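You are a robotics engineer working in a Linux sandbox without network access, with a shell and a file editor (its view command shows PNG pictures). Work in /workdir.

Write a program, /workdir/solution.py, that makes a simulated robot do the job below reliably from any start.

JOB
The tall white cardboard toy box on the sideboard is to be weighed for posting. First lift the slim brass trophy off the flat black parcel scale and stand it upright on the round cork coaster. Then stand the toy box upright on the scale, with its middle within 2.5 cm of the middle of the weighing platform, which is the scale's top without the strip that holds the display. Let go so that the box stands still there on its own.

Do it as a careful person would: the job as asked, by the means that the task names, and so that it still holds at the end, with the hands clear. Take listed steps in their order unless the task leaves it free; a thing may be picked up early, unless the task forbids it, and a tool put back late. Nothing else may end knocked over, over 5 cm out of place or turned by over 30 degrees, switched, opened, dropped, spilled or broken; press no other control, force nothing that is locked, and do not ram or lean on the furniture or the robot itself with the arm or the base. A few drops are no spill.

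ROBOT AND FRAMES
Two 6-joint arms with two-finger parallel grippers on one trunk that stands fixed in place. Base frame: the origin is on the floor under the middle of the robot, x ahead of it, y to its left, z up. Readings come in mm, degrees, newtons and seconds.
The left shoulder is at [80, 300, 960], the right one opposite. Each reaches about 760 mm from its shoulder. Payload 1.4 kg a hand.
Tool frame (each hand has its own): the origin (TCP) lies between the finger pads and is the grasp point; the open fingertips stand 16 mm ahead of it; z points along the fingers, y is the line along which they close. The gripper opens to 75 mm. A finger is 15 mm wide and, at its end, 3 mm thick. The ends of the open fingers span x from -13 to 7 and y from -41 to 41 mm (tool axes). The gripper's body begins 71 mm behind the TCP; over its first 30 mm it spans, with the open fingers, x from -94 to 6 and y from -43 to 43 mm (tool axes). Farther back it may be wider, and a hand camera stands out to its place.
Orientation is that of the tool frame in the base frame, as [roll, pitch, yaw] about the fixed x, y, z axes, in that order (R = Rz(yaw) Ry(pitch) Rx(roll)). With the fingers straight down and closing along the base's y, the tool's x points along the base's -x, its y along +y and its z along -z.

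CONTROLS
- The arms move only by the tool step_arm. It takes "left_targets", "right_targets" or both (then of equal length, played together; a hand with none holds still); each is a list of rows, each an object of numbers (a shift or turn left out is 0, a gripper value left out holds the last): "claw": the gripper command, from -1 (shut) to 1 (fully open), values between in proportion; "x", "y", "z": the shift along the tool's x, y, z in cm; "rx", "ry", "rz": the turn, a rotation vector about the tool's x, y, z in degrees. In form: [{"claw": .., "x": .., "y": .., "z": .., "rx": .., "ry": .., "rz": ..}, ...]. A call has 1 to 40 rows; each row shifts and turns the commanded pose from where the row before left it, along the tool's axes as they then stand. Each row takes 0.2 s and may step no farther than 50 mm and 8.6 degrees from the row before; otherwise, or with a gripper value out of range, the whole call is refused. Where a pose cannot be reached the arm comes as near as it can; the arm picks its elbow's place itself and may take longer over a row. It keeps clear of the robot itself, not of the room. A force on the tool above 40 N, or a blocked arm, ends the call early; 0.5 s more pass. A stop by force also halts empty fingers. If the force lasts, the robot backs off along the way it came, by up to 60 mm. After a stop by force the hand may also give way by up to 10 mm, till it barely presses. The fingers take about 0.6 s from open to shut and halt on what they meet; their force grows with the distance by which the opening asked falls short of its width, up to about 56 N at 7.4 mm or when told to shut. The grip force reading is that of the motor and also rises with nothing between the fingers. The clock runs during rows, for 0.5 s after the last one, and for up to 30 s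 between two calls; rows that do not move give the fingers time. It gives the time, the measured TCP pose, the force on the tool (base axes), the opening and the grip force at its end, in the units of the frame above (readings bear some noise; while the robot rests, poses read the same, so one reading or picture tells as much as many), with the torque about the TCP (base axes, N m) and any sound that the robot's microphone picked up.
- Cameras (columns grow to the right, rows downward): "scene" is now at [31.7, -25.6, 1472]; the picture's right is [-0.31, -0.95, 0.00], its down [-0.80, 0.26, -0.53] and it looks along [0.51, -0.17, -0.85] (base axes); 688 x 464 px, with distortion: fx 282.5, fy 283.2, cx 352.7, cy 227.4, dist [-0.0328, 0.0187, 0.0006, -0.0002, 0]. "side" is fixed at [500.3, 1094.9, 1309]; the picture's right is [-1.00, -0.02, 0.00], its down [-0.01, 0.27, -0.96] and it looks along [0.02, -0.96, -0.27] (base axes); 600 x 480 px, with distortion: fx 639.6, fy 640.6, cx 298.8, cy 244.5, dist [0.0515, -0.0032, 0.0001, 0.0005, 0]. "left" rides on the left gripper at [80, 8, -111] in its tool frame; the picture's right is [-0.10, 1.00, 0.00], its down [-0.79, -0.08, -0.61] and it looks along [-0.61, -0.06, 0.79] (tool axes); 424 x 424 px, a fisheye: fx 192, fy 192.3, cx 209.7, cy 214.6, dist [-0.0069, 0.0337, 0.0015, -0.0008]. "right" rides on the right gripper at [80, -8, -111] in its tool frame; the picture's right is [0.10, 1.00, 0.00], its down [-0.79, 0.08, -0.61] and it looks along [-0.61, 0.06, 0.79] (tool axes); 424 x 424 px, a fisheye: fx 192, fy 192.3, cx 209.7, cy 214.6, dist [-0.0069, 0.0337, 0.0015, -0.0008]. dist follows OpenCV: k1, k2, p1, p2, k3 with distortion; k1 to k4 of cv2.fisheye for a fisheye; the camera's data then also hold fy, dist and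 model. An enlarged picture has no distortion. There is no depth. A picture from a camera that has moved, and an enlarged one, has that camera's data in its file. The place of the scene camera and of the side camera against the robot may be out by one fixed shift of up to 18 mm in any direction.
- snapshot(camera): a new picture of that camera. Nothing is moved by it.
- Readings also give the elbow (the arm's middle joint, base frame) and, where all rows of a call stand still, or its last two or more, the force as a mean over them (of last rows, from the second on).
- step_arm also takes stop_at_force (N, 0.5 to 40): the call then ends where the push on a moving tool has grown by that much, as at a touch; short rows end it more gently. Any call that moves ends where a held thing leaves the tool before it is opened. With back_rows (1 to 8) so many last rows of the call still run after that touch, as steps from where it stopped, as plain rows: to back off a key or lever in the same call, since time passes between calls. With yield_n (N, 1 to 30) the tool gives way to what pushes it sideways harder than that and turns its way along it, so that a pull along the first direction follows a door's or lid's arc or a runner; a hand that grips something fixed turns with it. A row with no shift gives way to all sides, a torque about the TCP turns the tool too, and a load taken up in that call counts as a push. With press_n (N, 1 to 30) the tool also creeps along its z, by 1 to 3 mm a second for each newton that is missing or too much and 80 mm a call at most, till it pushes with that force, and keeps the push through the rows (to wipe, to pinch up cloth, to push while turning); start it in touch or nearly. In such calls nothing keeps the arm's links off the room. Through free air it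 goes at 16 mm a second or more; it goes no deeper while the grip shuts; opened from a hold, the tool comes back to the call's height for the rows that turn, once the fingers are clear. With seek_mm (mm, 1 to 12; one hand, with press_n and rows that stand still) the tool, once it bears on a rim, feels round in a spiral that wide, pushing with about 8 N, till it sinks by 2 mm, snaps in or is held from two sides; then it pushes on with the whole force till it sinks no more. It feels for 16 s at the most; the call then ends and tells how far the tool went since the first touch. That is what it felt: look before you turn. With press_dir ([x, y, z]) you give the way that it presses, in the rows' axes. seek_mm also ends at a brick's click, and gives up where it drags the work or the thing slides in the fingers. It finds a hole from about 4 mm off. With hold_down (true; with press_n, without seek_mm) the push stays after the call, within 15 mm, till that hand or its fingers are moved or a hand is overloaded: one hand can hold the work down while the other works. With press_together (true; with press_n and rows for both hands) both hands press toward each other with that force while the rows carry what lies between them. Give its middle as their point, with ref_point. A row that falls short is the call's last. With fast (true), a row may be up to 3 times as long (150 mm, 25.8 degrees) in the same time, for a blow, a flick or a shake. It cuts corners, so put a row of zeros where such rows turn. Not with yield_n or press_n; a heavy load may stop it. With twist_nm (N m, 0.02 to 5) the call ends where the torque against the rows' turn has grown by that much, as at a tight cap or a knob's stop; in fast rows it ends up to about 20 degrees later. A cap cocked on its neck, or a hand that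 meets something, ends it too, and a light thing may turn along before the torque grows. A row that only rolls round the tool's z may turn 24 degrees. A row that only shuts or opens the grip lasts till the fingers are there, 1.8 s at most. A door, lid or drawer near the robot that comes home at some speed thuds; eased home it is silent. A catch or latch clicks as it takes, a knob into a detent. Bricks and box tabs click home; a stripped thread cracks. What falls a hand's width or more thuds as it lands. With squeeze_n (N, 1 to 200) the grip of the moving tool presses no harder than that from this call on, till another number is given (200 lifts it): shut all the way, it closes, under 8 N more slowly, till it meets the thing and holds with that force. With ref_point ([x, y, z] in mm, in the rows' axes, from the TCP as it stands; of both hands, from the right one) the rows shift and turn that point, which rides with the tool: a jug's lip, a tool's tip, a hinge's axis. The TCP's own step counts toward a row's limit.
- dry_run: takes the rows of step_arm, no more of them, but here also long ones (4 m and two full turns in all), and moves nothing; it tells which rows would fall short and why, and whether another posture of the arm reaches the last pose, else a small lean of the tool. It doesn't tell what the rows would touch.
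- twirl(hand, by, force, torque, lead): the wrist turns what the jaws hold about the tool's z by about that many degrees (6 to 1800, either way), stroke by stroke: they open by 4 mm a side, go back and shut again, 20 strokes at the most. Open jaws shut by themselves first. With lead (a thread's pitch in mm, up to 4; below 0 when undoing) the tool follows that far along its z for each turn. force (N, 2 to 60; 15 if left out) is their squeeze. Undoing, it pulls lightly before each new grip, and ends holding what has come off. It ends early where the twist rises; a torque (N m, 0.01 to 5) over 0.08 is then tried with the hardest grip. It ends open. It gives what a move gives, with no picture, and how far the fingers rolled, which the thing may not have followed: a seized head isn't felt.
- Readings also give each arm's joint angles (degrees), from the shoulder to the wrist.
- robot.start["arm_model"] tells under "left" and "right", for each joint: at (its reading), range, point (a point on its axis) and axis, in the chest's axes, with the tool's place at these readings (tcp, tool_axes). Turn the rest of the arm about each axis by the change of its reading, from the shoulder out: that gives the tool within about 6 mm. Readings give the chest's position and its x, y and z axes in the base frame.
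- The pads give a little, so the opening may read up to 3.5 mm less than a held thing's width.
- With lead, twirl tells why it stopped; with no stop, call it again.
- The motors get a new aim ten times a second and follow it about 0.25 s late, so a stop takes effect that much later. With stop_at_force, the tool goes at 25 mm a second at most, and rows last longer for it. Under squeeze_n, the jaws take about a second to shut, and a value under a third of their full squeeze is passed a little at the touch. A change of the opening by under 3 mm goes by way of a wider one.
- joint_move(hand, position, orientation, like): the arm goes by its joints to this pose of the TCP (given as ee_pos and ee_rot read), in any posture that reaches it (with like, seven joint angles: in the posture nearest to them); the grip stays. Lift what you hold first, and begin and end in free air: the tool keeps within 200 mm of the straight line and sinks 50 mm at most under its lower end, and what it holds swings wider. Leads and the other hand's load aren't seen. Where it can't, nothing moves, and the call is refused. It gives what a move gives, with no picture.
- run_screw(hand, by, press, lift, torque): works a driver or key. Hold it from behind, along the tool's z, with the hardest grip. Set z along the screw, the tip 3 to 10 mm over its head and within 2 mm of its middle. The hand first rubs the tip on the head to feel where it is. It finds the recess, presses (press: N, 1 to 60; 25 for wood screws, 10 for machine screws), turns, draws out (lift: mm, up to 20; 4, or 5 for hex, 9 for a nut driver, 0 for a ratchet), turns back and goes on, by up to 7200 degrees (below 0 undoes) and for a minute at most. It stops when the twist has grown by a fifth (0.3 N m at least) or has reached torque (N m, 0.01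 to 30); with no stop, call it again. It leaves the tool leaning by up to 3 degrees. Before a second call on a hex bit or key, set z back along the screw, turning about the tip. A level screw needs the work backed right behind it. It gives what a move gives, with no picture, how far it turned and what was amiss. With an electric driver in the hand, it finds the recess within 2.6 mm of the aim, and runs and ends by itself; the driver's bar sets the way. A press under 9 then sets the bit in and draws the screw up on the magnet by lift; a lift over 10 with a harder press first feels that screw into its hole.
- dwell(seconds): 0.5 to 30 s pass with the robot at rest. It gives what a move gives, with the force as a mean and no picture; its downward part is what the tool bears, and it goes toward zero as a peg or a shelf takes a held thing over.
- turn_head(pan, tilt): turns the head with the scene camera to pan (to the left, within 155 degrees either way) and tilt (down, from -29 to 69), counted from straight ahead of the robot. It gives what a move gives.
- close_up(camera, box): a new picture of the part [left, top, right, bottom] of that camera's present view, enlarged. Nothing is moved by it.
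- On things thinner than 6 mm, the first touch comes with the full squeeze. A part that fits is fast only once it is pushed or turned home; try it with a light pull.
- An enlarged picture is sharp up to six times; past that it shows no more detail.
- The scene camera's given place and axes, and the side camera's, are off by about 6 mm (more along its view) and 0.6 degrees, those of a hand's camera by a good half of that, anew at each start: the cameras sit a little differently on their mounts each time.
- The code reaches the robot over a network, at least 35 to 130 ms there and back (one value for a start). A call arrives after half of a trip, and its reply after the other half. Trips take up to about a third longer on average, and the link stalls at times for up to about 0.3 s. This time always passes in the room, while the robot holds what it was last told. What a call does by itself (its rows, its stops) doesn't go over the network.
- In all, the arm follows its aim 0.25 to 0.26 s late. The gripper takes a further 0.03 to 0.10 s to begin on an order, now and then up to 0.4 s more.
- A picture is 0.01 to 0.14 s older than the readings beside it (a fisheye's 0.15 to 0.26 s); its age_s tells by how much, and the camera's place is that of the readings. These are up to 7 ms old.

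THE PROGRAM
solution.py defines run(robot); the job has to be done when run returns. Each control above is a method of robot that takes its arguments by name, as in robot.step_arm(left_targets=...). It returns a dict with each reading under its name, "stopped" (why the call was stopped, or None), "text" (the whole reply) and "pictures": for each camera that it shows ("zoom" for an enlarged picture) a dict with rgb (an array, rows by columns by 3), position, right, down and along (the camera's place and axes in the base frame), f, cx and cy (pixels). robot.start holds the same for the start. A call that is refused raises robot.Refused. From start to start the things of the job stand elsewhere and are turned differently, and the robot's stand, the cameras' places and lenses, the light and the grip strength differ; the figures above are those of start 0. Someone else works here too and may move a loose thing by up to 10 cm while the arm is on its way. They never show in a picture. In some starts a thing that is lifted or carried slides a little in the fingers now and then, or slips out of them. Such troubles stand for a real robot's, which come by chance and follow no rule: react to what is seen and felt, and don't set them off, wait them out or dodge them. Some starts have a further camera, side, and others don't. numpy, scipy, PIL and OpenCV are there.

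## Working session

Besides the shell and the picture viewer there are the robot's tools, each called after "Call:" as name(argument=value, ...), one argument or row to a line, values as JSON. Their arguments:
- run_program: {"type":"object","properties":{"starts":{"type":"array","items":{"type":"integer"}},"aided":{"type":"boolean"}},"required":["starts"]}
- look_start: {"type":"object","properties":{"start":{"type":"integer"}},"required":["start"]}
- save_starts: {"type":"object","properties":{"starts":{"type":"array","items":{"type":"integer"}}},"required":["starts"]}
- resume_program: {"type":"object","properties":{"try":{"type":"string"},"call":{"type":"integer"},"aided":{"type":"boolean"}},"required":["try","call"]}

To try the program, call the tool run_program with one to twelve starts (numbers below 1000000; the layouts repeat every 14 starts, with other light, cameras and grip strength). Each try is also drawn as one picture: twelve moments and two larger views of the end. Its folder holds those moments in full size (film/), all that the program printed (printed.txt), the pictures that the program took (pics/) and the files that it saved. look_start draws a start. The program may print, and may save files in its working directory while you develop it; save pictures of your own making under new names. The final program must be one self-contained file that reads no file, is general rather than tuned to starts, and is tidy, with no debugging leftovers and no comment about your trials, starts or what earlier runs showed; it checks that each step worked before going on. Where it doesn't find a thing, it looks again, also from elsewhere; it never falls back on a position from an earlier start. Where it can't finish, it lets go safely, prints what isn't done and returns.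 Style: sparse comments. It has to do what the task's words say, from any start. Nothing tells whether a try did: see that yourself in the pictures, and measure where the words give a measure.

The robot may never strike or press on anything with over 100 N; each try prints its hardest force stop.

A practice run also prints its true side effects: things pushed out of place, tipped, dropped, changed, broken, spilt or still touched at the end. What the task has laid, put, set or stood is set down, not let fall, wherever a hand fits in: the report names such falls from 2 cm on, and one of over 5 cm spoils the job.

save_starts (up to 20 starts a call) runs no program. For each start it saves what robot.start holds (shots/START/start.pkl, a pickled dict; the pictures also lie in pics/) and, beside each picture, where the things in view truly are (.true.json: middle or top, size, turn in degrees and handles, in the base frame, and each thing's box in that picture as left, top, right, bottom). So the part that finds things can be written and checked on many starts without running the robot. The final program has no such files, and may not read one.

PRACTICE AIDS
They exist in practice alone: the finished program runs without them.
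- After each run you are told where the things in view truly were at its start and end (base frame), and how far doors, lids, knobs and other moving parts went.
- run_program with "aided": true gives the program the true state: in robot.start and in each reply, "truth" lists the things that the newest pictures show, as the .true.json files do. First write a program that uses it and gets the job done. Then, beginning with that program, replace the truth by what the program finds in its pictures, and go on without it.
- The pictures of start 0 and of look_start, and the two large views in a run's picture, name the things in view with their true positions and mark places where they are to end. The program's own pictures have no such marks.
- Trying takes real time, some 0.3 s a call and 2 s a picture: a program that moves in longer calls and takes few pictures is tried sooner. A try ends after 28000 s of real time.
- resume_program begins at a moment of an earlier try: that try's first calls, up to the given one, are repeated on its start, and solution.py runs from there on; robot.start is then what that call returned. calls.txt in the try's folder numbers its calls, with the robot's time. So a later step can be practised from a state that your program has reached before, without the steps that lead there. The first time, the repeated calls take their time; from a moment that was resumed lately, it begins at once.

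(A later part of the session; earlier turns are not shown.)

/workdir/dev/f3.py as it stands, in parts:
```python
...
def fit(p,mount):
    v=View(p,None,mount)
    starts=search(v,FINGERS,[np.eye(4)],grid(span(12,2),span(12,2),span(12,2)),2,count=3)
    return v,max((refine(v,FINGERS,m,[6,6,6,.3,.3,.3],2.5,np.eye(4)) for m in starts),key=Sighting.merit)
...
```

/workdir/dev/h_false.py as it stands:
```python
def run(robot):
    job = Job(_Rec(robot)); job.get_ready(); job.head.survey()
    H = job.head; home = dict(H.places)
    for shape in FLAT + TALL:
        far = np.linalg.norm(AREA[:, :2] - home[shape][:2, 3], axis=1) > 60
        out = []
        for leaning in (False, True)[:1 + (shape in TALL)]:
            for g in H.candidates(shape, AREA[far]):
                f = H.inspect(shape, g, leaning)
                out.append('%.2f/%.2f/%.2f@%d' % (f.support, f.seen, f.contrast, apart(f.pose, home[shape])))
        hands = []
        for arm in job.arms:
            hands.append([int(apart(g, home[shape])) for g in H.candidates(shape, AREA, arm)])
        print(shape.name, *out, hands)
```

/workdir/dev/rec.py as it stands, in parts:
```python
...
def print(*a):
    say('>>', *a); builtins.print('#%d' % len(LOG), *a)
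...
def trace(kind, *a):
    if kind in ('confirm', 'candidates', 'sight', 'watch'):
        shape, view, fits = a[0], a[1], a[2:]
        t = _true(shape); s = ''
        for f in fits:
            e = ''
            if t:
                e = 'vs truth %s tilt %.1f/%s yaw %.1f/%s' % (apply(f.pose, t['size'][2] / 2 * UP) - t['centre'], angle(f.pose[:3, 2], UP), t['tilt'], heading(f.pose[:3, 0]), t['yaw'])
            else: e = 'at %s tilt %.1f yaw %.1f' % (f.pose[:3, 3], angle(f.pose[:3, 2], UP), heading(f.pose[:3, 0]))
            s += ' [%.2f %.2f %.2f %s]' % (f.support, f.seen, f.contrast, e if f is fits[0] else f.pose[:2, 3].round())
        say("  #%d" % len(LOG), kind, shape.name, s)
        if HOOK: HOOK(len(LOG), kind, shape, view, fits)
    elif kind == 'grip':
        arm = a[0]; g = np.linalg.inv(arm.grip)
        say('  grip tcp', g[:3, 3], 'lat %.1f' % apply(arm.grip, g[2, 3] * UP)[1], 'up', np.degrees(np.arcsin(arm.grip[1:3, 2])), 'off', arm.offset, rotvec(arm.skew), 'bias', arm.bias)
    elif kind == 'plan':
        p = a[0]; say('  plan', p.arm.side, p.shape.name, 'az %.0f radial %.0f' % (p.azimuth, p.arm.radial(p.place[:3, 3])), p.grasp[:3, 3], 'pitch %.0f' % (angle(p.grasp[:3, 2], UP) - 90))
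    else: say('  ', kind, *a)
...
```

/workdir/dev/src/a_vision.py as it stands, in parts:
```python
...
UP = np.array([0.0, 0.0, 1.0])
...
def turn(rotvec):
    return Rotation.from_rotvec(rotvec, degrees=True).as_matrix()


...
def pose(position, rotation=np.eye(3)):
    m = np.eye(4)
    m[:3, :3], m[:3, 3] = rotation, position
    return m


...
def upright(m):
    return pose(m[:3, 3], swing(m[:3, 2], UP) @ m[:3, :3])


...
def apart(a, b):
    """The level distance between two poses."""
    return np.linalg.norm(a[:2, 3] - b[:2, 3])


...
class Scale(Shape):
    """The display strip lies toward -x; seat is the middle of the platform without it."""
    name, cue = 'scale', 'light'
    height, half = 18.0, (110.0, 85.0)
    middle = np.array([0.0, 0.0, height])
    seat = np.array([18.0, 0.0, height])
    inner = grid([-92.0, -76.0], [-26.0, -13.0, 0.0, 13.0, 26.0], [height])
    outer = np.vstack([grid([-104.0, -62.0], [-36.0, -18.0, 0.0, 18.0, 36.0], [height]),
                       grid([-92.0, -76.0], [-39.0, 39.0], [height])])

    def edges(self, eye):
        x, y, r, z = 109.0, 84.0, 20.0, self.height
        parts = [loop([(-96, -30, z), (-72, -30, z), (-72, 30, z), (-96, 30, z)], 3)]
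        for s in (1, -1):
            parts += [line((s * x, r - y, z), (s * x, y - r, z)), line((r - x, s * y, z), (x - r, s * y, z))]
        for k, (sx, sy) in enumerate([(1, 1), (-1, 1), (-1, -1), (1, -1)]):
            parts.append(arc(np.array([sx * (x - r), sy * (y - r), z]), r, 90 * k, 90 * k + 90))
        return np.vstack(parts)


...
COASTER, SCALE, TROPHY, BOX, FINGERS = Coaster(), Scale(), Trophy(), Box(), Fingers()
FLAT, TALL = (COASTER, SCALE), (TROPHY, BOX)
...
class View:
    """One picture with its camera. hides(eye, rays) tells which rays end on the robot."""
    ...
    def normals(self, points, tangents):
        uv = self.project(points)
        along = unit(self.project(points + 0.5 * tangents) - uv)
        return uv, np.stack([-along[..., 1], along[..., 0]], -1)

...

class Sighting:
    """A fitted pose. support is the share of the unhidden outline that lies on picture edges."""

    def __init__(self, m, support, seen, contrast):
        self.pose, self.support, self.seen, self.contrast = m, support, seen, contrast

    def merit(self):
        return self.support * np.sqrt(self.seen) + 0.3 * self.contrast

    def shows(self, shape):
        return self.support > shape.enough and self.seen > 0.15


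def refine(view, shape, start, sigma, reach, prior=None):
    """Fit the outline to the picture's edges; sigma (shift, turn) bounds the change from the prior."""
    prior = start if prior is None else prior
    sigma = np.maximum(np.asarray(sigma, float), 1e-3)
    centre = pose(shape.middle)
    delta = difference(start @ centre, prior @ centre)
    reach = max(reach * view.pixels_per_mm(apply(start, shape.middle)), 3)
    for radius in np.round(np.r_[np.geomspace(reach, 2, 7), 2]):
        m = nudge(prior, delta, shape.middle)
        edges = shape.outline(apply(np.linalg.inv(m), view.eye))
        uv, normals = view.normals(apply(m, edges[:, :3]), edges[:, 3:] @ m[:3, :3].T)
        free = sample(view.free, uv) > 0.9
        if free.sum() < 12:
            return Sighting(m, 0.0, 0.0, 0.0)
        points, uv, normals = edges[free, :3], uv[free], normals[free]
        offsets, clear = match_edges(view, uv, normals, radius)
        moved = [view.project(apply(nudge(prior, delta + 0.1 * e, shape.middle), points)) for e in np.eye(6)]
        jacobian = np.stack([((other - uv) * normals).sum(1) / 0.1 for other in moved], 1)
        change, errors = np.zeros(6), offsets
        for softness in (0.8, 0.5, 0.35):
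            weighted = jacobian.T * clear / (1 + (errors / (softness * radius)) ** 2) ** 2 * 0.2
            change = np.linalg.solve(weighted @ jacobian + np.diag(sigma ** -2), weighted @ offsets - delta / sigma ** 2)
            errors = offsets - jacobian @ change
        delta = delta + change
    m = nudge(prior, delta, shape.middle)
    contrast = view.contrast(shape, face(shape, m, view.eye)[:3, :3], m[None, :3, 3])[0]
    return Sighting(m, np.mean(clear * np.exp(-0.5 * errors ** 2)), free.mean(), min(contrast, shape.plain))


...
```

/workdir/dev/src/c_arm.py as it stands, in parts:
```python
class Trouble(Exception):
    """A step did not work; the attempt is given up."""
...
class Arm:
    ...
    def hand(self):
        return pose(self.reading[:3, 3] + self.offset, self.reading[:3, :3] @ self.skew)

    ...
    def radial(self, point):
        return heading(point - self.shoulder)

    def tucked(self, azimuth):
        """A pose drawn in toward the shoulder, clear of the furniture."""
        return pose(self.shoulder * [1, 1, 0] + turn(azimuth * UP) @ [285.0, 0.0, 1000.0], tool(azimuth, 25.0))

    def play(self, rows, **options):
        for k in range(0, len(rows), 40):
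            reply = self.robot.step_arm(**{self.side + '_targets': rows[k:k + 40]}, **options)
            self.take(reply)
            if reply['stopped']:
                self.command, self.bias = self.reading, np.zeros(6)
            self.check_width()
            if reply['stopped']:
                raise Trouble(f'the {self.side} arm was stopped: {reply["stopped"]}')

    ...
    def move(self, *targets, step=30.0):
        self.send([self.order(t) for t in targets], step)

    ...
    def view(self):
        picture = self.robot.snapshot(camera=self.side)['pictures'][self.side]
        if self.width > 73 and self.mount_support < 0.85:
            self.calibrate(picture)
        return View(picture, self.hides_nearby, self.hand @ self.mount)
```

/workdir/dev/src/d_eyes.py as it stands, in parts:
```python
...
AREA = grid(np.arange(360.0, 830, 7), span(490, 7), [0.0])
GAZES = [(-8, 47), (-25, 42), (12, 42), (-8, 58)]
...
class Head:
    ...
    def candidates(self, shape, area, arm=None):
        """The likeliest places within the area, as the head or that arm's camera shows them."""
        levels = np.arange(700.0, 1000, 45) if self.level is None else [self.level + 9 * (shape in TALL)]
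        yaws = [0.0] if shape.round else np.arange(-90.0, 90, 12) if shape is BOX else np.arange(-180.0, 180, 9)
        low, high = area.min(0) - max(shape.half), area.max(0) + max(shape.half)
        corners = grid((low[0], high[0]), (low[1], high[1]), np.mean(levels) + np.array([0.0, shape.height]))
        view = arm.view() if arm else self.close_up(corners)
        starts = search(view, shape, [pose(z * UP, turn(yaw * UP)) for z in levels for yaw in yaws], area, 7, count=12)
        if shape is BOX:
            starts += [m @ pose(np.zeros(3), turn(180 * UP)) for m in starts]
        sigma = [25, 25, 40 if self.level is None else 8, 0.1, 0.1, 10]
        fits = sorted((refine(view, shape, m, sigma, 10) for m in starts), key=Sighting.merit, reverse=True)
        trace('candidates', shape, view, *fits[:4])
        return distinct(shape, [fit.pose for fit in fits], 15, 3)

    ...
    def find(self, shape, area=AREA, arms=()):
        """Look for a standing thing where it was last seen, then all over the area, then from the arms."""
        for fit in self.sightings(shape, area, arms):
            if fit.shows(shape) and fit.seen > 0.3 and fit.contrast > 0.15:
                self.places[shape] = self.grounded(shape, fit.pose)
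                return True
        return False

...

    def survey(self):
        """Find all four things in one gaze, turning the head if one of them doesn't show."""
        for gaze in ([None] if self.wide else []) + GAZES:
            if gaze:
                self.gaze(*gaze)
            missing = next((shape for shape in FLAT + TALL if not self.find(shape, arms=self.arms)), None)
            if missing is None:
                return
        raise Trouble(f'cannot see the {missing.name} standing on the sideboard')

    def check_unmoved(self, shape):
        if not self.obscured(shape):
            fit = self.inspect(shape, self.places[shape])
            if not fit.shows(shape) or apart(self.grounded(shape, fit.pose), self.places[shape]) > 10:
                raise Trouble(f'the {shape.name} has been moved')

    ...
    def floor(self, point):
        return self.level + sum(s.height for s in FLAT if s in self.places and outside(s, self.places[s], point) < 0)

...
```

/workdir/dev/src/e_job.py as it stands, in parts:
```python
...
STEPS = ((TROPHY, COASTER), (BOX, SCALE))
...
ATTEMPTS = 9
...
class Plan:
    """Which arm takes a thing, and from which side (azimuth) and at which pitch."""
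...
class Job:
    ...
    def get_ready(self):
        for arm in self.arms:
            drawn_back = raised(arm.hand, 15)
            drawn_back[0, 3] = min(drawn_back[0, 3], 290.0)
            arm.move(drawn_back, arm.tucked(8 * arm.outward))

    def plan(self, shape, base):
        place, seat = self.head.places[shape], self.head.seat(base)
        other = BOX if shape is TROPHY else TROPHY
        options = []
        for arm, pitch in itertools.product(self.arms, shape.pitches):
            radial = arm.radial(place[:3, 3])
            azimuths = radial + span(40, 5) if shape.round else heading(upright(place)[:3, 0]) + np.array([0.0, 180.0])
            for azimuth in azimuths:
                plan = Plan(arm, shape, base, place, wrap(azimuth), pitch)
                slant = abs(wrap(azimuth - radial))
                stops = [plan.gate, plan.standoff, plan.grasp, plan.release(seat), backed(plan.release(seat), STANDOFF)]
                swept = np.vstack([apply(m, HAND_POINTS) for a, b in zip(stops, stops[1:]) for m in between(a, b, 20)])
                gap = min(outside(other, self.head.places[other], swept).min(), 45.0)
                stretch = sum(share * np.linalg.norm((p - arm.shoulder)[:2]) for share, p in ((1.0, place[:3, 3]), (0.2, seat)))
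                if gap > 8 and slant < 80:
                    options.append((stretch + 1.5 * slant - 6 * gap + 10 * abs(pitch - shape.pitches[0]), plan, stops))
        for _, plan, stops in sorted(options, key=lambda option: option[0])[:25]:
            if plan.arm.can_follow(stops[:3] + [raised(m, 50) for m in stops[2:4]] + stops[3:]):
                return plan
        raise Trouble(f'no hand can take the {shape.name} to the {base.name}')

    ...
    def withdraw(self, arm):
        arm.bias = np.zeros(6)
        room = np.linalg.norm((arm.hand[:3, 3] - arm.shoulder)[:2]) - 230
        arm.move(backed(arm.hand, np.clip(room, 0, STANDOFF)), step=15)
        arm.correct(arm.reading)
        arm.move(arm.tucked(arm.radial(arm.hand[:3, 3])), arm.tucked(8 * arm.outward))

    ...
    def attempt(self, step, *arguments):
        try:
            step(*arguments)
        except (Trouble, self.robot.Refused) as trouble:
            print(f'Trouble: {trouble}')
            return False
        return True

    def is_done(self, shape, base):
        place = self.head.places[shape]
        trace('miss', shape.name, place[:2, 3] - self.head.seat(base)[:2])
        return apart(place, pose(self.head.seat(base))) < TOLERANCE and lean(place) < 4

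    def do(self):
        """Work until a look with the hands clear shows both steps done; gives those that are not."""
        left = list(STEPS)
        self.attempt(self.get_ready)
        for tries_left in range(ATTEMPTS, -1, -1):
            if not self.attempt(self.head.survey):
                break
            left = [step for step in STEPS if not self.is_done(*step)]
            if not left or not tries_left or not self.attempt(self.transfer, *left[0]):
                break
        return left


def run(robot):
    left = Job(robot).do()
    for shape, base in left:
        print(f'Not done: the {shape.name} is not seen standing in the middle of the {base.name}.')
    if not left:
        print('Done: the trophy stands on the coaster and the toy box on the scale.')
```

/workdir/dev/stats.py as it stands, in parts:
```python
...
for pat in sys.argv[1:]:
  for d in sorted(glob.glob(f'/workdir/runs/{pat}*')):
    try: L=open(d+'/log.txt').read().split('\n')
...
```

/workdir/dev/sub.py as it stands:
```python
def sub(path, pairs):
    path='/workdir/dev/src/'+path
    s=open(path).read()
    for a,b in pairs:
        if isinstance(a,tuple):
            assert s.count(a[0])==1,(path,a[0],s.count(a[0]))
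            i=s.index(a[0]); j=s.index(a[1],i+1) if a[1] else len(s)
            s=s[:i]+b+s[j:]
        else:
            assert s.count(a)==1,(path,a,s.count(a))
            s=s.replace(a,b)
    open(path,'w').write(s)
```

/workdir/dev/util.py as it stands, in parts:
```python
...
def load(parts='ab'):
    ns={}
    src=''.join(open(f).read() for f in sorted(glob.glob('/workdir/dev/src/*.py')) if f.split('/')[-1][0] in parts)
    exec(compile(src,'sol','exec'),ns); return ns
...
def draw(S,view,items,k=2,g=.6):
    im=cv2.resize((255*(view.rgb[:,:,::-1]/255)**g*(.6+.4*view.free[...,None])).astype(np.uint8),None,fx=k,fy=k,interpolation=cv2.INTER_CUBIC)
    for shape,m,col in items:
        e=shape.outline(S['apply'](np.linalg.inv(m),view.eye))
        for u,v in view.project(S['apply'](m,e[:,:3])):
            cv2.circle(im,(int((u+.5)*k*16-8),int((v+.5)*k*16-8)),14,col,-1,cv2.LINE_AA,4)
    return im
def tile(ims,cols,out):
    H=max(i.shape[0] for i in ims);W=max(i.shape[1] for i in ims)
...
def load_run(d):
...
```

Call:
run_program(
  starts=[19,20,22],
  aided=true,
)

```text
start 19: the program ran to its end; ended at 59 s after 45 calls; force stops 0; side effects: none; picture: runs/015_start19/film.png
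truly, at the start (base frame, mm): brass trophy middle [598.0, -80.0, 949.0], turned -90.0 degrees; coaster top [503.0, 131.0, 840.0], turned 165.0 degrees; toy robot box middle [570.0, -260.0, 958.0], turned 0.0 degrees; parcel scale pan top [598.0, -80.0, 852.0], turned -90.0 degrees; wooden souvenir block middle [500.0, 389.0, 897.0], turned -90.0 degrees; coaster middle [503.0, 131.0, 837.0], turned 165.0 degrees; keepsake chest drawer middle [637.0, 238.0, 857.0], slid to 0.0 (shut 0.0, open 90.0); parcel scale tare button middle [494.0, -135.0, 854.0], slid to -0.0 (shut 0.0, open 2.0); sideboard drawer middle [541.0, 158.0, 736.0], slid to 0.0 (shut 0.0, open 195.0); keepsake chest middle [657.0, 238.0, 890.0], turned -90.0 degrees; keepsake chest lid middle [655.0, 238.0, 954.0], turned to -0.0 degrees (shut 0.0, open 92.0); camera middle [635.0, 194.0, 1011.0], turned -90.0 degrees; forest picture block middle [545.0, 597.0, 874.0], turned -90.0 degrees; parcel scale middle [580.0, -80.0, 843.0], turned -90.0 degrees; model ship middle [602.0, 680.0, 1036.0], turned -90.0 degrees; right light bar button middle [672.0, -493.0, 956.0], slid to -0.0 (shut 0.0, open 3.0)
truly, at the end (base frame, mm): brass trophy middle [598.0, -80.0, 949.0], turned -90.0 degrees; coaster top [503.0, 131.0, 840.0], turned 165.0 degrees; toy robot box middle [570.0, -260.0, 958.0], turned 0.0 degrees; parcel scale pan top [598.0, -80.0, 852.0], turned -90.0 degrees; wooden souvenir block middle [500.0, 389.0, 897.0], turned -90.0 degrees; parcel scale tare button middle [494.0, -135.0, 854.0], slid to -0.0 (shut 0.0, open 2.0); coaster middle [503.0, 131.0, 837.0], turned 165.0 degrees; keepsake chest lid middle [655.0, 238.0, 954.0], turned to -0.0 degrees (shut 0.0, open 92.0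); camera middle [635.0, 194.0, 1011.0], turned -90.0 degrees; keepsake chest drawer middle [637.0, 238.0, 857.0], slid to 0.0 (shut 0.0, open 90.0); forest picture block middle [545.0, 597.0, 874.0], turned -90.0 degrees; keepsake chest middle [657.0, 238.0, 890.0], turned -90.0 degrees; right light bar button middle [672.0, -493.0, 956.0], slid to -0.0 (shut 0.0, open 3.0); sideboard drawer middle [541.0, 158.0, 736.0], slid to 0.0 (shut 0.0, open 195.0); parcel scale middle [580.0, -80.0, 843.0], turned -90.0 degrees; model ship middle [602.0, 680.0, 1036.0], turned -90.0 degrees
truly, parts that move: keepsake chest drawer slides from 0 (shut) to 90 (open) mm: 0 at the start, 0 to 0 on the way, 0 at the end; parcel scale tare button slides from 0 (shut) to 2 (open) mm: -0 at the start, -0 to -0 on the way, -0 at the end; sideboard drawer slides from 0 (shut) to 195 (open) mm: 0 at the start, 0 to 0 on the way, 0 at the end; keepsake chest lid turns from 0 (shut) to 92 (open) degrees: -0 at the start, -0 to -0 on the way, -0 at the end; right light bar button slides from 0 (shut) to 3 (open) mm: -0 at the start, -0 to -0 on the way, -0 at the end
#19 coaster 0.25/0.68/0.58@267 0.30/1.00/0.00@293 0.16/1.00/-0.00@353 [[35, 574, 565], [15, 15, 314]]
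#25 scale 0.23/0.71/0.80@410 0.21/0.75/0.80@427 0.28/1.00/0.46@264 [[250, 57, 273], [344, 380, 358]]
#35 trophy 0.12/1.00/0.66@408 0.10/1.00/0.19@182 0.17/1.00/0.00@368 0.17/1.00/0.77@414 0.11/1.00/0.29@182 0.26/1.00/0.80@9 [[52, 89, 10], [10, 31, 47]]
#45 toy box 0.54/0.93/0.25@178 0.54/0.90/0.25@151 0.53/0.92/0.25@168 0.55/0.95/0.25@223 0.54/0.93/0.25@187 0.55/0.92/0.25@175 [[30, 28, 30], [280, 257, 239]]

start 20: the program ran to its end; ended at 55 s after 45 calls; force stops 0; side effects: none; picture: runs/015_start20/film.png
truly, at the start (base frame, mm): brass trophy middle [648.0, -130.0, 949.0], turned -90.0 degrees; coaster top [539.0, 171.0, 840.0], turned -6.0 degrees; toy robot box middle [620.0, -310.0, 958.0], turned 0.0 degrees; parcel scale pan top [648.0, -130.0, 852.0], turned -90.0 degrees; wooden souvenir block middle [550.0, 339.0, 897.0], turned -90.0 degrees; parcel scale tare button middle [544.0, -185.0, 854.0], slid to -0.0 (shut 0.0, open 2.0); coaster middle [539.0, 171.0, 837.0], turned -6.0 degrees; parcel scale middle [630.0, -130.0, 843.0], turned -90.0 degrees; keepsake chest drawer middle [687.0, 188.0, 857.0], slid to 0.0 (shut 0.0, open 90.0); sideboard drawer middle [591.0, 108.0, 736.0], slid to 0.0 (shut 0.0, open 195.0); forest picture block middle [595.0, 547.0, 874.0], turned -90.0 degrees; keepsake chest lid middle [705.0, 188.0, 954.0], turned to -0.0 degrees (shut 0.0, open 92.0); keepsake chest middle [707.0, 188.0, 890.0], turned -90.0 degrees; camera middle [685.0, 144.0, 1011.0], turned -90.0 degrees; model ship middle [652.0, 630.0, 1036.0], turned -90.0 degrees; right light bar button middle [722.0, -543.0, 956.0], slid to -0.0 (shut 0.0, open 3.0)
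truly, at the end (base frame, mm): brass trophy middle [648.0, -130.0, 949.0], turned -90.0 degrees; coaster top [539.0, 171.0, 840.0], turned -6.0 degrees; toy robot box middle [620.0, -310.0, 958.0], turned 0.0 degrees; parcel scale pan top [648.0, -130.0, 852.0], turned -90.0 degrees; wooden souvenir block middle [550.0, 339.0, 897.0], turned -90.0 degrees; coaster middle [539.0, 171.0, 837.0], turned -6.0 degrees; parcel scale tare button middle [544.0, -185.0, 854.0], slid to -0.0 (shut 0.0, open 2.0); forest picture block middle [595.0, 547.0, 874.0], turned -90.0 degrees; parcel scale middle [630.0, -130.0, 843.0], turned -90.0 degrees; keepsake chest lid middle [705.0, 188.0, 954.0], turned to -0.0 degrees (shut 0.0, open 92.0); model ship middle [652.0, 630.0, 1036.0], turned -90.0 degrees; keepsake chest drawer middle [687.0, 188.0, 857.0], slid to 0.0 (shut 0.0, open 90.0); camera middle [685.0, 144.0, 1011.0], turned -90.0 degrees; keepsake chest middle [707.0, 188.0, 890.0], turned -90.0 degrees; sideboard drawer middle [591.0, 108.0, 736.0], slid to 0.0 (shut 0.0, open 195.0); right light bar button middle [722.0, -543.0, 956.0], slid to -0.0 (shut 0.0, open 3.0)
truly, parts that move: parcel scale tare button slides from 0 (shut) to 2 (open) mm: -0 at the start, -0 to -0 on the way, -0 at the end; keepsake chest drawer slides from 0 (shut) to 90 (open) mm: 0 at the start, 0 to 0 on the way, 0 at the end; sideboard drawer slides from 0 (shut) to 195 (open) mm: 0 at the start, 0 to 0 on the way, 0 at the end; keepsake chest lid turns from 0 (shut) to 92 (open) degrees: -0 at the start, -0 to -0 on the way, -0 at the end; right light bar button slides from 0 (shut) to 3 (open) mm: -0 at the start, -0 to -0 on the way, -0 at the end
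#19 coaster 0.31/1.00/-0.01@287 0.30/1.00/0.43@201 0.33/1.00/-0.02@286 [[380, 356, 190], [474, 459, 292]]
#25 scale 0.43/0.94/0.44@54 0.25/0.56/0.80@365 0.41/1.00/0.15@366 [[27, 614, 636], [296, 289, 253]]
#35 trophy 0.14/0.94/0.41@508 0.13/1.00/0.62@422 0.11/1.00/0.48@310 0.19/1.00/0.69@430 0.13/1.00/0.66@430 0.19/1.00/0.40@300 [[10, 35, 74], [152, 171, 187]]
#45 toy box 0.53/0.96/0.25@172 0.49/1.00/0.25@209 0.62/0.88/0.25@157 0.52/1.00/0.25@186 0.61/0.87/0.25@155 0.60/0.87/0.25@156 [[8, 8, 8], [208, 181, 60]]

start 22: the program ran to its end; ended at 58 s after 45 calls; force stops 0; side effects: none; picture: runs/015_start22/film.png
truly, at the start (base frame, mm): brass trophy middle [598.0, -80.0, 949.0], turned -90.0 degrees; coaster top [512.0, 200.0, 840.0], turned 8.0 degrees; toy robot box middle [570.0, -260.0, 958.0], turned 0.0 degrees; parcel scale pan top [598.0, -80.0, 852.0], turned -90.0 degrees; wooden souvenir block middle [500.0, 389.0, 897.0], turned -90.0 degrees; coaster middle [512.0, 200.0, 837.0], turned 8.0 degrees; keepsake chest drawer middle [637.0, 238.0, 857.0], slid to 0.0 (shut 0.0, open 90.0); parcel scale tare button middle [494.0, -135.0, 854.0], slid to -0.0 (shut 0.0, open 2.0); sideboard drawer middle [541.0, 158.0, 736.0], slid to 0.0 (shut 0.0, open 195.0); keepsake chest middle [657.0, 238.0, 890.0], turned -90.0 degrees; keepsake chest lid middle [655.0, 238.0, 954.0], turned to -0.0 degrees (shut 0.0, open 92.0); camera middle [635.0, 194.0, 1011.0], turned -90.0 degrees; forest picture block middle [545.0, 597.0, 874.0], turned -90.0 degrees; parcel scale middle [580.0, -80.0, 843.0], turned -90.0 degrees; model ship middle [602.0, 680.0, 1036.0], turned -90.0 degrees; right light bar button middle [672.0, -493.0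, 956.0], slid to -0.0 (shut 0.0, open 3.0)
truly, at the end (base frame, mm): brass trophy middle [598.0, -80.0, 949.0], turned -90.0 degrees; coaster top [512.0, 200.0, 840.0], turned 8.0 degrees; toy robot box middle [570.0, -260.0, 958.0], turned 0.0 degrees; parcel scale pan top [598.0, -80.0, 852.0], turned -90.0 degrees; wooden souvenir block middle [500.0, 389.0, 897.0], turned -90.0 degrees; coaster middle [512.0, 200.0, 837.0], turned 8.0 degrees; parcel scale tare button middle [494.0, -135.0, 854.0], slid to -0.0 (shut 0.0, open 2.0); keepsake chest lid middle [655.0, 238.0, 954.0], turned to -0.0 degrees (shut 0.0, open 92.0); keepsake chest drawer middle [637.0, 238.0, 857.0], slid to 0.0 (shut 0.0, open 90.0); camera middle [635.0, 194.0, 1011.0], turned -90.0 degrees; forest picture block middle [545.0, 597.0, 874.0], turned -90.0 degrees; keepsake chest middle [657.0, 238.0, 890.0], turned -90.0 degrees; sideboard drawer middle [541.0, 158.0, 736.0], slid to 0.0 (shut 0.0, open 195.0); right light bar button middle [672.0, -493.0, 956.0], slid to -0.0 (shut 0.0, open 3.0); model ship middle [602.0, 680.0, 1036.0], turned -90.0 degrees; parcel scale middle [580.0, -80.0, 843.0], turned -90.0 degrees
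truly, parts that move: keepsake chest drawer slides from 0 (shut) to 90 (open) mm: 0 at the start, 0 to 0 on the way, 0 at the end; parcel scale tare button slides from 0 (shut) to 2 (open) mm: -0 at the start, -0 to -0 on the way, -0 at the end; sideboard drawer slides from 0 (shut) to 195 (open) mm: 0 at the start, 0 to 0 on the way, 0 at the end; keepsake chest lid turns from 0 (shut) to 92 (open) degrees: -0 at the start, -0 to -0 on the way, -0 at the end; right light bar button slides from 0 (shut) to 3 (open) mm: -0 at the start, -0 to -0 on the way, -0 at the end
#19 coaster 0.30/1.00/0.00@252 0.28/0.60/0.58@201 0.32/1.00/-0.00@256 [[186, 585, 497], [72, 245, 253]]
#25 scale 0.39/1.00/0.64@335 0.36/1.00/0.15@377 0.27/1.00/0.46@263 [[28, 261, 43], [341, 326, 335]]
#35 trophy 0.13/1.00/0.64@412 0.13/1.00/0.64@50 0.11/1.00/0.80@409 0.16/1.00/0.80@413 0.31/1.00/0.80@6 0.15/0.67/0.77@434 [[9, 23, 32], [328, 308, 222]]
#45 toy box 0.57/0.97/0.25@227 0.42/1.00/0.25@305 0.47/0.97/0.25@230 0.59/1.00/0.25@265 0.57/0.88/0.25@153 0.53/0.93/0.25@184 [[231, 195, 205], [283, 251, 228]]
```

```bash
cd /workdir; cat dev/util.py; tail -22 runs/015_start20/log.txt | cut -c1-220; ls runs/015_start20/pics | tail -24
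```

```text
import sys,pickle,json,glob,cv2,numpy as np,time
def load(parts='ab'):
    ns={}
    src=''.join(open(f).read() for f in sorted(glob.glob('/workdir/dev/src/*.py')) if f.split('/')[-1][0] in parts)
    exec(compile(src,'sol','exec'),ns); return ns
NAMES={'trophy':'brass trophy','toy box':'toy robot box','scale':'parcel scale','coaster':'coaster'}
def true_pose(S,truth,shape):
    for t in truth:
        if t['name']==NAMES[shape.name] and 'centre' in t:
            yaw=t['yaw']+(90 if shape.name=='scale' else 0)
            c=np.array(t['centre'])-[0,0,t['size'][2]/2]
            if shape.name=='toy box': c[2]-=.6
            return S['pose'](c,S['turn']([0,0,yaw]))
def draw(S,view,items,k=2,g=.6):
    im=cv2.resize((255*(view.rgb[:,:,::-1]/255)**g*(.6+.4*view.free[...,None])).astype(np.uint8),None,fx=k,fy=k,interpolation=cv2.INTER_CUBIC)
    for shape,m,col in items:
        e=shape.outline(S['apply'](np.linalg.inv(m),view.eye))
        for u,v in view.project(S['apply'](m,e[:,:3])):
            cv2.circle(im,(int((u+.5)*k*16-8),int((v+.5)*k*16-8)),14,col,-1,cv2.LINE_AA,4)
    return im
def tile(ims,cols,out):
    H=max(i.shape[0] for i in ims);W=max(i.shape[1] for i in ims)
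    o=np.zeros((-(-len(ims)//cols)*H,cols*W,3),np.uint8)
    for k,im in enumerate(ims):
        r,c=divmod(k,cols); o[r*H:r*H+im.shape[0],c*W:c*W+im.shape[1]]=im
    cv2.imwrite(out,o)
np.set_printoptions(precision=1,suppress=True,linewidth=200)
def load_run(d):
    st,LOG=pickle.load(open(d+'/log.pkl','rb'))
    for c,p in st['pictures'].items(): p['rgb']=cv2.imread(f'{d}/pics/000_{c}.png')[:,:,::-1].copy()
    files=[f for f in sorted(glob.glob(d+'/pics/*.png')) if '/000_' not in f]
    for name,a,rep in LOG:
        for c,p in rep.get('pictures',{}).items():
            f=files.pop(0); assert c in f
            p['rgb']=cv2.imread(f)[:,:,::-1].copy(); p['file']=f
    return st,LOG
  #28 confirm trophy  [0.13 1.00 0.62 vs truth [-215.3  353.5  -22.1] tilt 0.0/0 yaw -147.7/-90.0]
  #29 confirm trophy  [0.11 1.00 0.48 vs truth [-111.3  281.4  -21.5] tilt 0.1/0 yaw -162.2/-90.0]
  #30 candidates trophy  [0.14 1.00 0.60 vs truth [-214.   359.9  -22. ] tilt 0.0/0 yaw -157.9/-90.0] [0.19 1.00 0.41 [434. 277.]] [0.19 1.00 0.27 [533. 142.]] [0.26 1.00 0.00 [ 771. -110.]]
  #31 confirm trophy  [0.19 1.00 0.69 vs truth [-196.   372.9  -21.4] tilt 14.1/0 yaw -147.5/-90.0]
  #32 confirm trophy  [0.13 1.00 0.66 vs truth [-184.9  378.4  -21.5] tilt 16.4/0 yaw -140.2/-90.0]
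  #33 confirm trophy  [0.19 1.00 0.40 vs truth [-141.4  267.3  -23.7] tilt 16.5/0 yaw -151.4/-90.0]
  #34 candidates trophy  [0.41 1.00 0.73 vs truth [  4.5   5.  -25.5] tilt 0.0/0 yaw -159.1/-90.0] [0.40 1.00 0.73 [ 647. -128.]] [0.39 1.00 0.72 [ 621. -139.]] [0.27 1.00 0.70 [718. -93.]]
   mount 0.74 [ 0. -0. -0.]
  #35 candidates trophy  [0.23 1.00 0.45 vs truth [ 124.2 -103.6  -19.6] tilt 0.0/0 yaw 139.4/-90.0] [0.24 1.00 0.41 [ 785. -247.]] [0.24 1.00 0.37 [ 797. -260.]] [0.25 1.00 0.35 [ 809. -271.]]
>> trophy 0.14/0.94/0.41@508 0.13/1.00/0.62@422 0.11/1.00/0.48@310 0.19/1.00/0.69@430 0.13/1.00/0.66@430 0.19/1.00/0.40@300 [[10, 35, 74], [152, 171, 187]]
  #36 candidates toy box  [0.53 0.95 0.25 vs truth [ -12.8 -173.4   -7.2] tilt 0.0/0 yaw -38.0/0.0] [0.49 1.00 0.25 [ 409. -262.]] [0.51 0.86 0.25 [ 507. -405.]] [0.50 0.87 0.25 [ 520. -415.]]
  #37 confirm toy box  [0.53 0.96 0.25 vs truth [ -11.1 -176.6   -7.2] tilt 0.0/0 yaw -38.2/0.0]
  #38 confirm toy box  [0.49 1.00 0.25 vs truth [-195.8   35.2   -3.3] tilt 0.0/0 yaw 141.8/0.0]
  #39 confirm toy box  [0.62 0.88 0.25 vs truth [-126.6  -85.5   -7. ] tilt 0.0/0 yaw -38.2/0.0]
  #40 candidates toy box  [0.50 1.00 0.25 vs truth [-200.8   40.2   -6.6] tilt 0.0/0 yaw 141.9/0.0] [0.51 0.86 0.25 [ 507. -405.]] [0.50 0.87 0.25 [ 520. -415.]] [0.49 0.89 0.25 [ 556. -443.]]
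  #41 confirm toy box  [0.52 1.00 0.25 vs truth [-167.    12.5   -6.4] tilt 4.9/0 yaw 141.8/0.0]
  #42 confirm toy box  [0.61 0.87 0.25 vs truth [-128.5  -84.1   -5.9] tilt 5.1/0 yaw -38.2/0.0]
  #43 confirm toy box  [0.60 0.87 0.25 vs truth [-131.7  -81.6   -6.2] tilt 4.3/0 yaw -38.2/0.0]
  #44 candidates toy box  [0.45 0.98 0.25 vs truth [  2.   -8.6 -12.3] tilt 0.0/0 yaw -3.1/0.0] [0.45 0.99 0.25 [ 622. -319.]] [0.45 0.98 0.25 [ 623. -319.]] [0.42 0.99 0.25 [ 637. -319.]]
   mount 0.74 [ 0. -0. -0.]
  #45 candidates toy box  [0.56 1.00 0.25 vs truth [206.8 -72.7   3.3] tilt 0.0/0 yaw 129.6/0.0] [0.52 1.00 0.25 [ 806. -357.]] [0.57 0.81 0.25 [ 687. -296.]] [0.55 0.83 0.25 [ 712. -327.]]
>> toy box 0.53/0.96/0.25@172 0.49/1.00/0.25@209 0.62/0.88/0.25@157 0.52/1.00/0.25@186 0.61/0.87/0.25@155 0.60/0.87/0.25@156 [[8, 8, 8], [208, 181, 60]]
040_right.json
040_right.png
041_left.json
041_left.png
042_zoom.json
042_zoom.png
043_zoom.json
043_zoom.png
045_zoom.json
045_zoom.png
046_zoom.json
046_zoom.png
047_zoom.json
047_zoom.png
048_zoom.json
048_zoom.png
049_zoom.json
049_zoom.png
050_zoom.json
050_zoom.png
052_right.json
052_right.png
053_left.json
053_left.png
```

```bash
cd /workdir; grep -l Fake dev/*.py; cat dev/t3.py | head -50; nproc
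```

```text
dev/rec.py
from util import *
S=load('abcde'); globals().update({k:v for k,v in S.items() if k[0]!='_'})
class R: pass
res={}
S['trace']=lambda k,shape,v,*f: res.__setitem__(shape,f)
for i in range(0,40,3):
    r=R(); r.start=pickle.load(open(f'shots/{i}/start.pkl','rb')); truth=json.load(open(f'shots/{i}/pics/000_scene.true.json'))['things']
    h=Head(r,[Arm(r,'right'),Arm(r,'left')]); h.wide=View(r.start['pictures']['scene'],h.hides)
    out=[]
    for shape in (COASTER,SCALE,TROPHY,BOX):
        t=time.time(); c=h.candidates(shape); tp=true_pose(S,truth,shape)
        if shape is COASTER: h.level=c[0][2,3]
        f=res[shape]; far=[x for x in f if np.linalg.norm(x.pose[:2,3]-tp[:2,3])>40]
        out.append('%s %s %.2f/%s %.0fs'%(shape.name[:3],(c[0][:3,3]-tp[:3,3]).round().astype(int),f[0].merit(),'%.2f'%far[0].merit() if far else '-',time.time()-t)+('' if shape.round else ' y%.0f'%heading(c[0][:3,0])))
    print(i,' | '.join(out))
2
```

```bash
cd /workdir; cat > dev/replay.py <<'EOF'
import sys,glob,os
sys.path.insert(0,'/workdir/dev')
from util import *
class Fake:
    class Refused(Exception): pass
    def __init__(s,d): s.start,s.log=load_run(d); s.k=0
    def __getattr__(s,name):
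        def call(**k):
            n,a,rep=s.log[s.k]; s.k+=1
            assert n==name,(s.k,n,name)
            return rep
        return call
def replay(run,srcdir,patch=lambda s:s,extra='',hook=None):
    src=patch(''.join(open(f).read() for f in sorted(glob.glob(srcdir+'/*.py'))))+open('/workdir/dev/rec.py').read()+extra
    os.makedirs('/tmp/rp',exist_ok=True); f=Fake('/workdir/runs/'+run); os.chdir('/tmp/rp')
    ns={}; exec(compile(src,'sol','exec'),ns); ns['HOOK']=hook
    ns['run'](f); return ns
EOF
cat > /tmp/bal.py <<'EOF'
import sys; sys.path.insert(0,'/workdir/dev')
from replay import *
def patch(s):
    return s.replace("    return Sighting(m, np.mean(clear * np.exp(-0.5 * errors ** 2)), free.mean(), min(contrast, shape.plain))",
"""    w = clear * np.exp(-0.5 * errors ** 2)
    r = Sighting(m, np.mean(w), free.mean(), min(contrast, shape.plain))
    r.eig = np.sort(np.linalg.eigvals(np.linalg.solve(normals.T @ normals, normals.T * w @ normals)).real)
    return r""")
def hook(n,kind,shape,view,fits):
    if kind!='candidates':
        f=fits[0]; print(sys.argv[1],n,kind,shape.name.replace(' ','_'),'%.2f %.2f %.2f'%(f.support,*getattr(f,'eig',(0,0))))
run=sys.argv[1]
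if run.startswith('015'): replay(run,'/workdir/dev/src',patch,open('/workdir/dev/h_false.py').read(),hook)
else: replay(run,'/workdir/dev/old/v3',patch,'',hook)
EOF
(for r in 015_start19 015_start20 015_start22 014_start15 014_start16 014_start17 014_start18; do echo $r; done) | xargs -P2 -I{} sh -c 'python3 /tmp/bal.py {} > /tmp/bal_{}.txt 2>&1'
for s in toy_box scale trophy coaster; do echo FALSE $s; cat /tmp/bal_015* | awk -v s=$s '$4==s && $2>13 {printf "%s/%s ", $5,$6}'; echo; for k in confirm sight watch; do echo TRUE $k $s; cat /tmp/bal_014* | awk -v s=$s -v k=$k '$4==s && $3==k {print $6"/"$5}' | sort | head -8 | tr '\n' ' '; echo; done; done; grep -h Error /tmp/bal_*
```

```text
FALSE toy_box

TRUE confirm toy_box
0.68/0.78 0.70/0.80 0.76/0.80 0.78/0.84 0.81/0.84 0.81/0.84 0.82/0.83 0.82/0.84 
TRUE sight toy_box
0.39/0.72 0.44/0.78 0.51/0.69 0.58/0.78 0.59/0.73 0.64/0.83 0.65/0.81 0.67/0.77 
TRUE watch toy_box
0.70/0.75 0.72/0.81 0.73/0.79 0.74/0.78 0.74/0.81 0.74/0.84 0.75/0.77 0.75/0.79 
FALSE scale

TRUE confirm scale
0.59/0.64 0.59/0.69 0.60/0.69 0.63/0.74 0.64/0.75 0.65/0.72 0.65/0.72 0.65/0.72 
TRUE sight scale

TRUE watch scale

FALSE trophy

TRUE confirm trophy
0.52/0.57 0.53/0.57 0.56/0.58 0.57/0.59 0.57/0.62 0.58/0.58 0.59/0.63 0.60/0.61 
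TRUE sight trophy
0.49/0.55 0.51/0.55 0.53/0.58 0.53/0.58 0.53/0.60 0.55/0.60 0.55/0.61 0.56/0.61 
TRUE watch trophy
0.51/0.62 0.52/0.62 0.53/0.57 0.54/0.59 0.55/0.58 0.55/0.63 0.55/0.64 0.56/0.60 
FALSE coaster

TRUE confirm coaster
0.84/0.88 0.85/0.89 0.85/0.91 0.86/0.90 0.86/0.90 0.86/0.90 0.86/0.90 0.86/0.91 
TRUE sight coaster

TRUE watch coaster

FileNotFoundError: [Errno 2] No such file or directory: '/workdir/runs/015_start19/log.pkl'
FileNotFoundError: [Errno 2] No such file or directory: '/workdir/runs/015_start20/log.pkl'
FileNotFoundError: [Errno 2] No such file or directory: '/workdir/runs/015_start22/log.pkl'
```

```bash
cd /workdir; cat runs/015_start20/pics/046_zoom.json | head -c 700; echo; cat > /tmp/fb.py <<'EOF'
import sys,re; sys.path.insert(0,'/workdir/dev')
from util import *
src=open('/workdir/dev/src/a_vision.py').read().replace("    return Sighting(m, np.mean(clear * np.exp(-0.5 * errors ** 2)), free.mean(), min(contrast, shape.plain))",
"""    w = clear * np.exp(-0.5 * errors ** 2)
    r = Sighting(m, np.mean(w), free.mean(), min(contrast, shape.plain))
    r.eig = np.sort(np.linalg.eigvals(np.linalg.solve(normals.T @ normals, normals.T * w @ normals)).real)
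    return r""")
S={}; exec(src,S); globals().update({k:v for k,v in S.items() if k[0]!='_'})
ims=[]
for run,c in (('015_start19',(570,-260)),('015_start20',(620,-310)),('015_start22',(570,-260))):
    files=[f for f in sorted(glob.glob(f'/workdir/runs/{run}/pics/*.png')) if '/000_' not in f]
    for l in open(f'/workdir/runs/{run}/log.txt'):
        m=re.match(r' *#(\d+) confirm toy box +\[(\S+) \S+ \S+ vs truth \[([^]]*)\] tilt (\S+)/0 yaw (\S+)/',l)
        if not m or int(m[1])<14 or float(m[4])>2: continue
        f=files[int(m[1])-46]; p=json.load(open(f[:-3]+'json')); p['rgb']=cv2.imread(f)[:,:,::-1]
        v=View(p); d=np.array(m[3].split(),float)
        g=pose(np.r_[c,834]+d,turn(float(m[5])*UP)); r=refine(v,BOX,g,[5,5,3,.7,.7,3],3)
        print(run,m[1],m[2],'%.2f'%r.support,r.eig.round(2).tolist()); ims.append(draw(S,v,[(BOX,r.pose,(0,255,0))],k=1))
tile([cv2.resize(i,None,fx=400/i.shape[0],fy=400/i.shape[0]) for i in ims[2:6]],4,'/workdir/dev/t.png')
EOF
python3 /tmp/fb.py
```

```text
{"position": [49.1, -13.3, 1488.9], "right": [-0.1387, -0.9903, 0.0], "down": [-0.7236, 0.1013, -0.6827], "along": [0.6761, -0.0947, -0.7307], "f": 936.5, "cx": -77.9, "cy": 241.0, "age_s": 0.03}
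015_start19 37 0.54 0.45 [0.0, 0.53]
015_start19 38 0.54 0.52 [0.07, 0.58]
015_start19 39 0.53 0.47 [0.01, 0.55]
015_start20 37 0.53 0.51 [0.0, 0.59]
015_start20 38 0.49 0.49 [0.07, 0.55]
015_start20 39 0.62 0.56 [0.06, 0.63]
015_start22 37 0.57 0.55 [0.01, 0.64]
015_start22 38 0.42 0.42 [0.04, 0.49]
015_start22 39 0.47 0.46 [0.01, 0.53]
```

```bash
cd /workdir; cat > /tmp/e.py <<'EOF'
import sys; sys.path.insert(0,'/workdir/dev')
from sub import sub
sub('a_vision.py',[
("""    name, cue = 'scale', 'light'
""","""    name, cue, enough = 'scale', 'light', 0.48
"""),
(("class Sighting:","def refine("),
'''class Sighting:
    """A fitted pose. support is the share of the unhidden outline that lies on picture edges,
    weakest that share for the least supported direction, seen the share that is unhidden."""

    def __init__(self, m, support=0.0, weakest=0.0, seen=0.0, contrast=0.0):
        self.pose, self.support, self.weakest, self.seen, self.contrast = m, support, weakest, seen, contrast

    def merit(self):
        return self.support * np.sqrt(self.seen) + 0.3 * self.contrast

    def shows(self, shape):
        return self.support > shape.enough and self.weakest > 0.2 and self.seen > 0.15


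'''),
("return Sighting(m, 0.0, 0.0, 0.0)","return Sighting(m)"),
("""    return Sighting(m, np.mean(clear * np.exp(-0.5 * errors ** 2)), free.mean(), min(contrast, shape.plain))
""","""    fit = clear * np.exp(-0.5 * errors ** 2)
    by_direction = np.linalg.solve(normals.T @ normals + 0.01 * np.eye(2), normals.T * fit @ normals)
    return Sighting(m, fit.mean(), np.linalg.eigvals(by_direction).real.min(), free.mean(), min(contrast, shape.plain))
"""),
])
sub('c_arm.py',[
("""    def play(self, rows, **options):""",
"""    def resting(self):
        return self.tucked(8 * self.outward)

    def play(self, rows, **options):"""),
("""        return View(picture, self.hides_nearby, self.hand @ self.mount)
""",'''        return View(picture, self.hides_nearby, self.hand @ self.mount)

    def glance(self):
        """A view of the sideboard from the resting hand, swung inward for it."""
        self.move(self.tucked(-30 * self.outward))
        view = self.view()
        self.move(self.resting())
        return view
'''),
])
sub('d_eyes.py',[
("view = arm.view() if arm else","view = arm.glance() if arm else"),
(("    def survey(self):","    def check_unmoved("),
'''    def survey(self):
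        """Find all four things in one gaze; if one doesn't show, turn the head, at last ask the hands too."""
        looks = [(gaze, ()) for gaze in ([None] if self.wide else []) + GAZES] + [(GAZES[0], self.arms)]
        for gaze, arms in looks:
            if gaze:
                self.gaze(*gaze)
            missing = next((shape for shape in FLAT + TALL if not self.find(shape, arms=arms)), None)
            if missing is None:
                return
        raise Trouble(f'cannot see the {missing.name} standing on the sideboard')

'''),
])
sub('e_job.py',[
("arm.move(drawn_back, arm.tucked(8 * arm.outward))","arm.move(drawn_back, arm.resting())"),
("arm.tucked(arm.radial(arm.hand[:3, 3])), arm.tucked(8 * arm.outward))","arm.tucked(arm.radial(arm.hand[:3, 3])), arm.resting())"),
("key=lambda option: option[0])[:25]:","key=lambda option: option[0]):"),
(("    def do(self):","def run(robot):"),
'''    def do(self):
        """Work until a look with the hands clear shows both steps done; gives those that are not."""
        self.attempt(self.get_ready)
        for _ in range(ATTEMPTS):
            if not self.attempt(self.head.survey):
                break
            left = [step for step in STEPS if not self.is_done(*step)]
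            if not left:
                return []
            self.attempt(self.transfer, *left[0])
        return [step for step in STEPS if not (all(map(self.head.find, step)) and self.is_done(*step))]


'''),
])
s=open('/workdir/dev/rec.py').read()
s=s.replace("s += ' [%.2f %.2f %.2f %s]' % (f.support, f.seen,","s += ' [%.2f/%.2f %.2f %.2f %s]' % (f.support, f.weakest, f.seen,")
open('/workdir/dev/rec.py','w').write(s)
EOF
python3 /tmp/e.py
cat > dev/h_shuffle.py <<'EOF'
def _run(robot):
    job = Job(robot); job.get_ready(); H = job.head; H.survey()
    k = int(robot.start['left_force'][0] * 1000 + robot.start['right_ee_pos'][0] * 10 + robot.start['left_ee_pos'][1] * 10) 
    rng = np.random.default_rng(abs(k))
    def shuffle(shape, base, d, yaw):
        target = H.places[shape][:3, 3] + np.r_[d, 0]; target[2] = H.floor(target)
        H.seat = lambda b: target
        placed = Plan.placed; Plan.placed = lambda s, seat: pose(seat, turn(yaw * UP) @ upright(s.place)[:3, :3])
        job.attempt(job.transfer, shape, base)
        del H.seat; Plan.placed = placed
        print('shuffled', shape.name, d, yaw); H.survey()
    for arm in job.arms:
        print('glance', arm.side, [[int(apart(g, H.places[s])) for g in H.candidates(s, AREA, arm)] for s in (COASTER,)])
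    B = [((-70, -50), 15), ((60, -70), -20), ((-80, 40), 0), ((70, 40), 10), ((0, -95), 25), ((-50, 20), -25)]
    T = [(-15, -48), (50, -45), (50, 45), (-15, 48), (55, 0), (-70, 20)]
    i = rng.integers(6); j = rng.integers(6)
    shuffle(BOX, SCALE, *B[i]); shuffle(TROPHY, SCALE, T[j], 0)
    print('left', [s.name for s, b in job.do()])
EOF
sh dev/build.sh; cat dev/h_shuffle.py >> solution.py
```

```text
1117 solution.py
```

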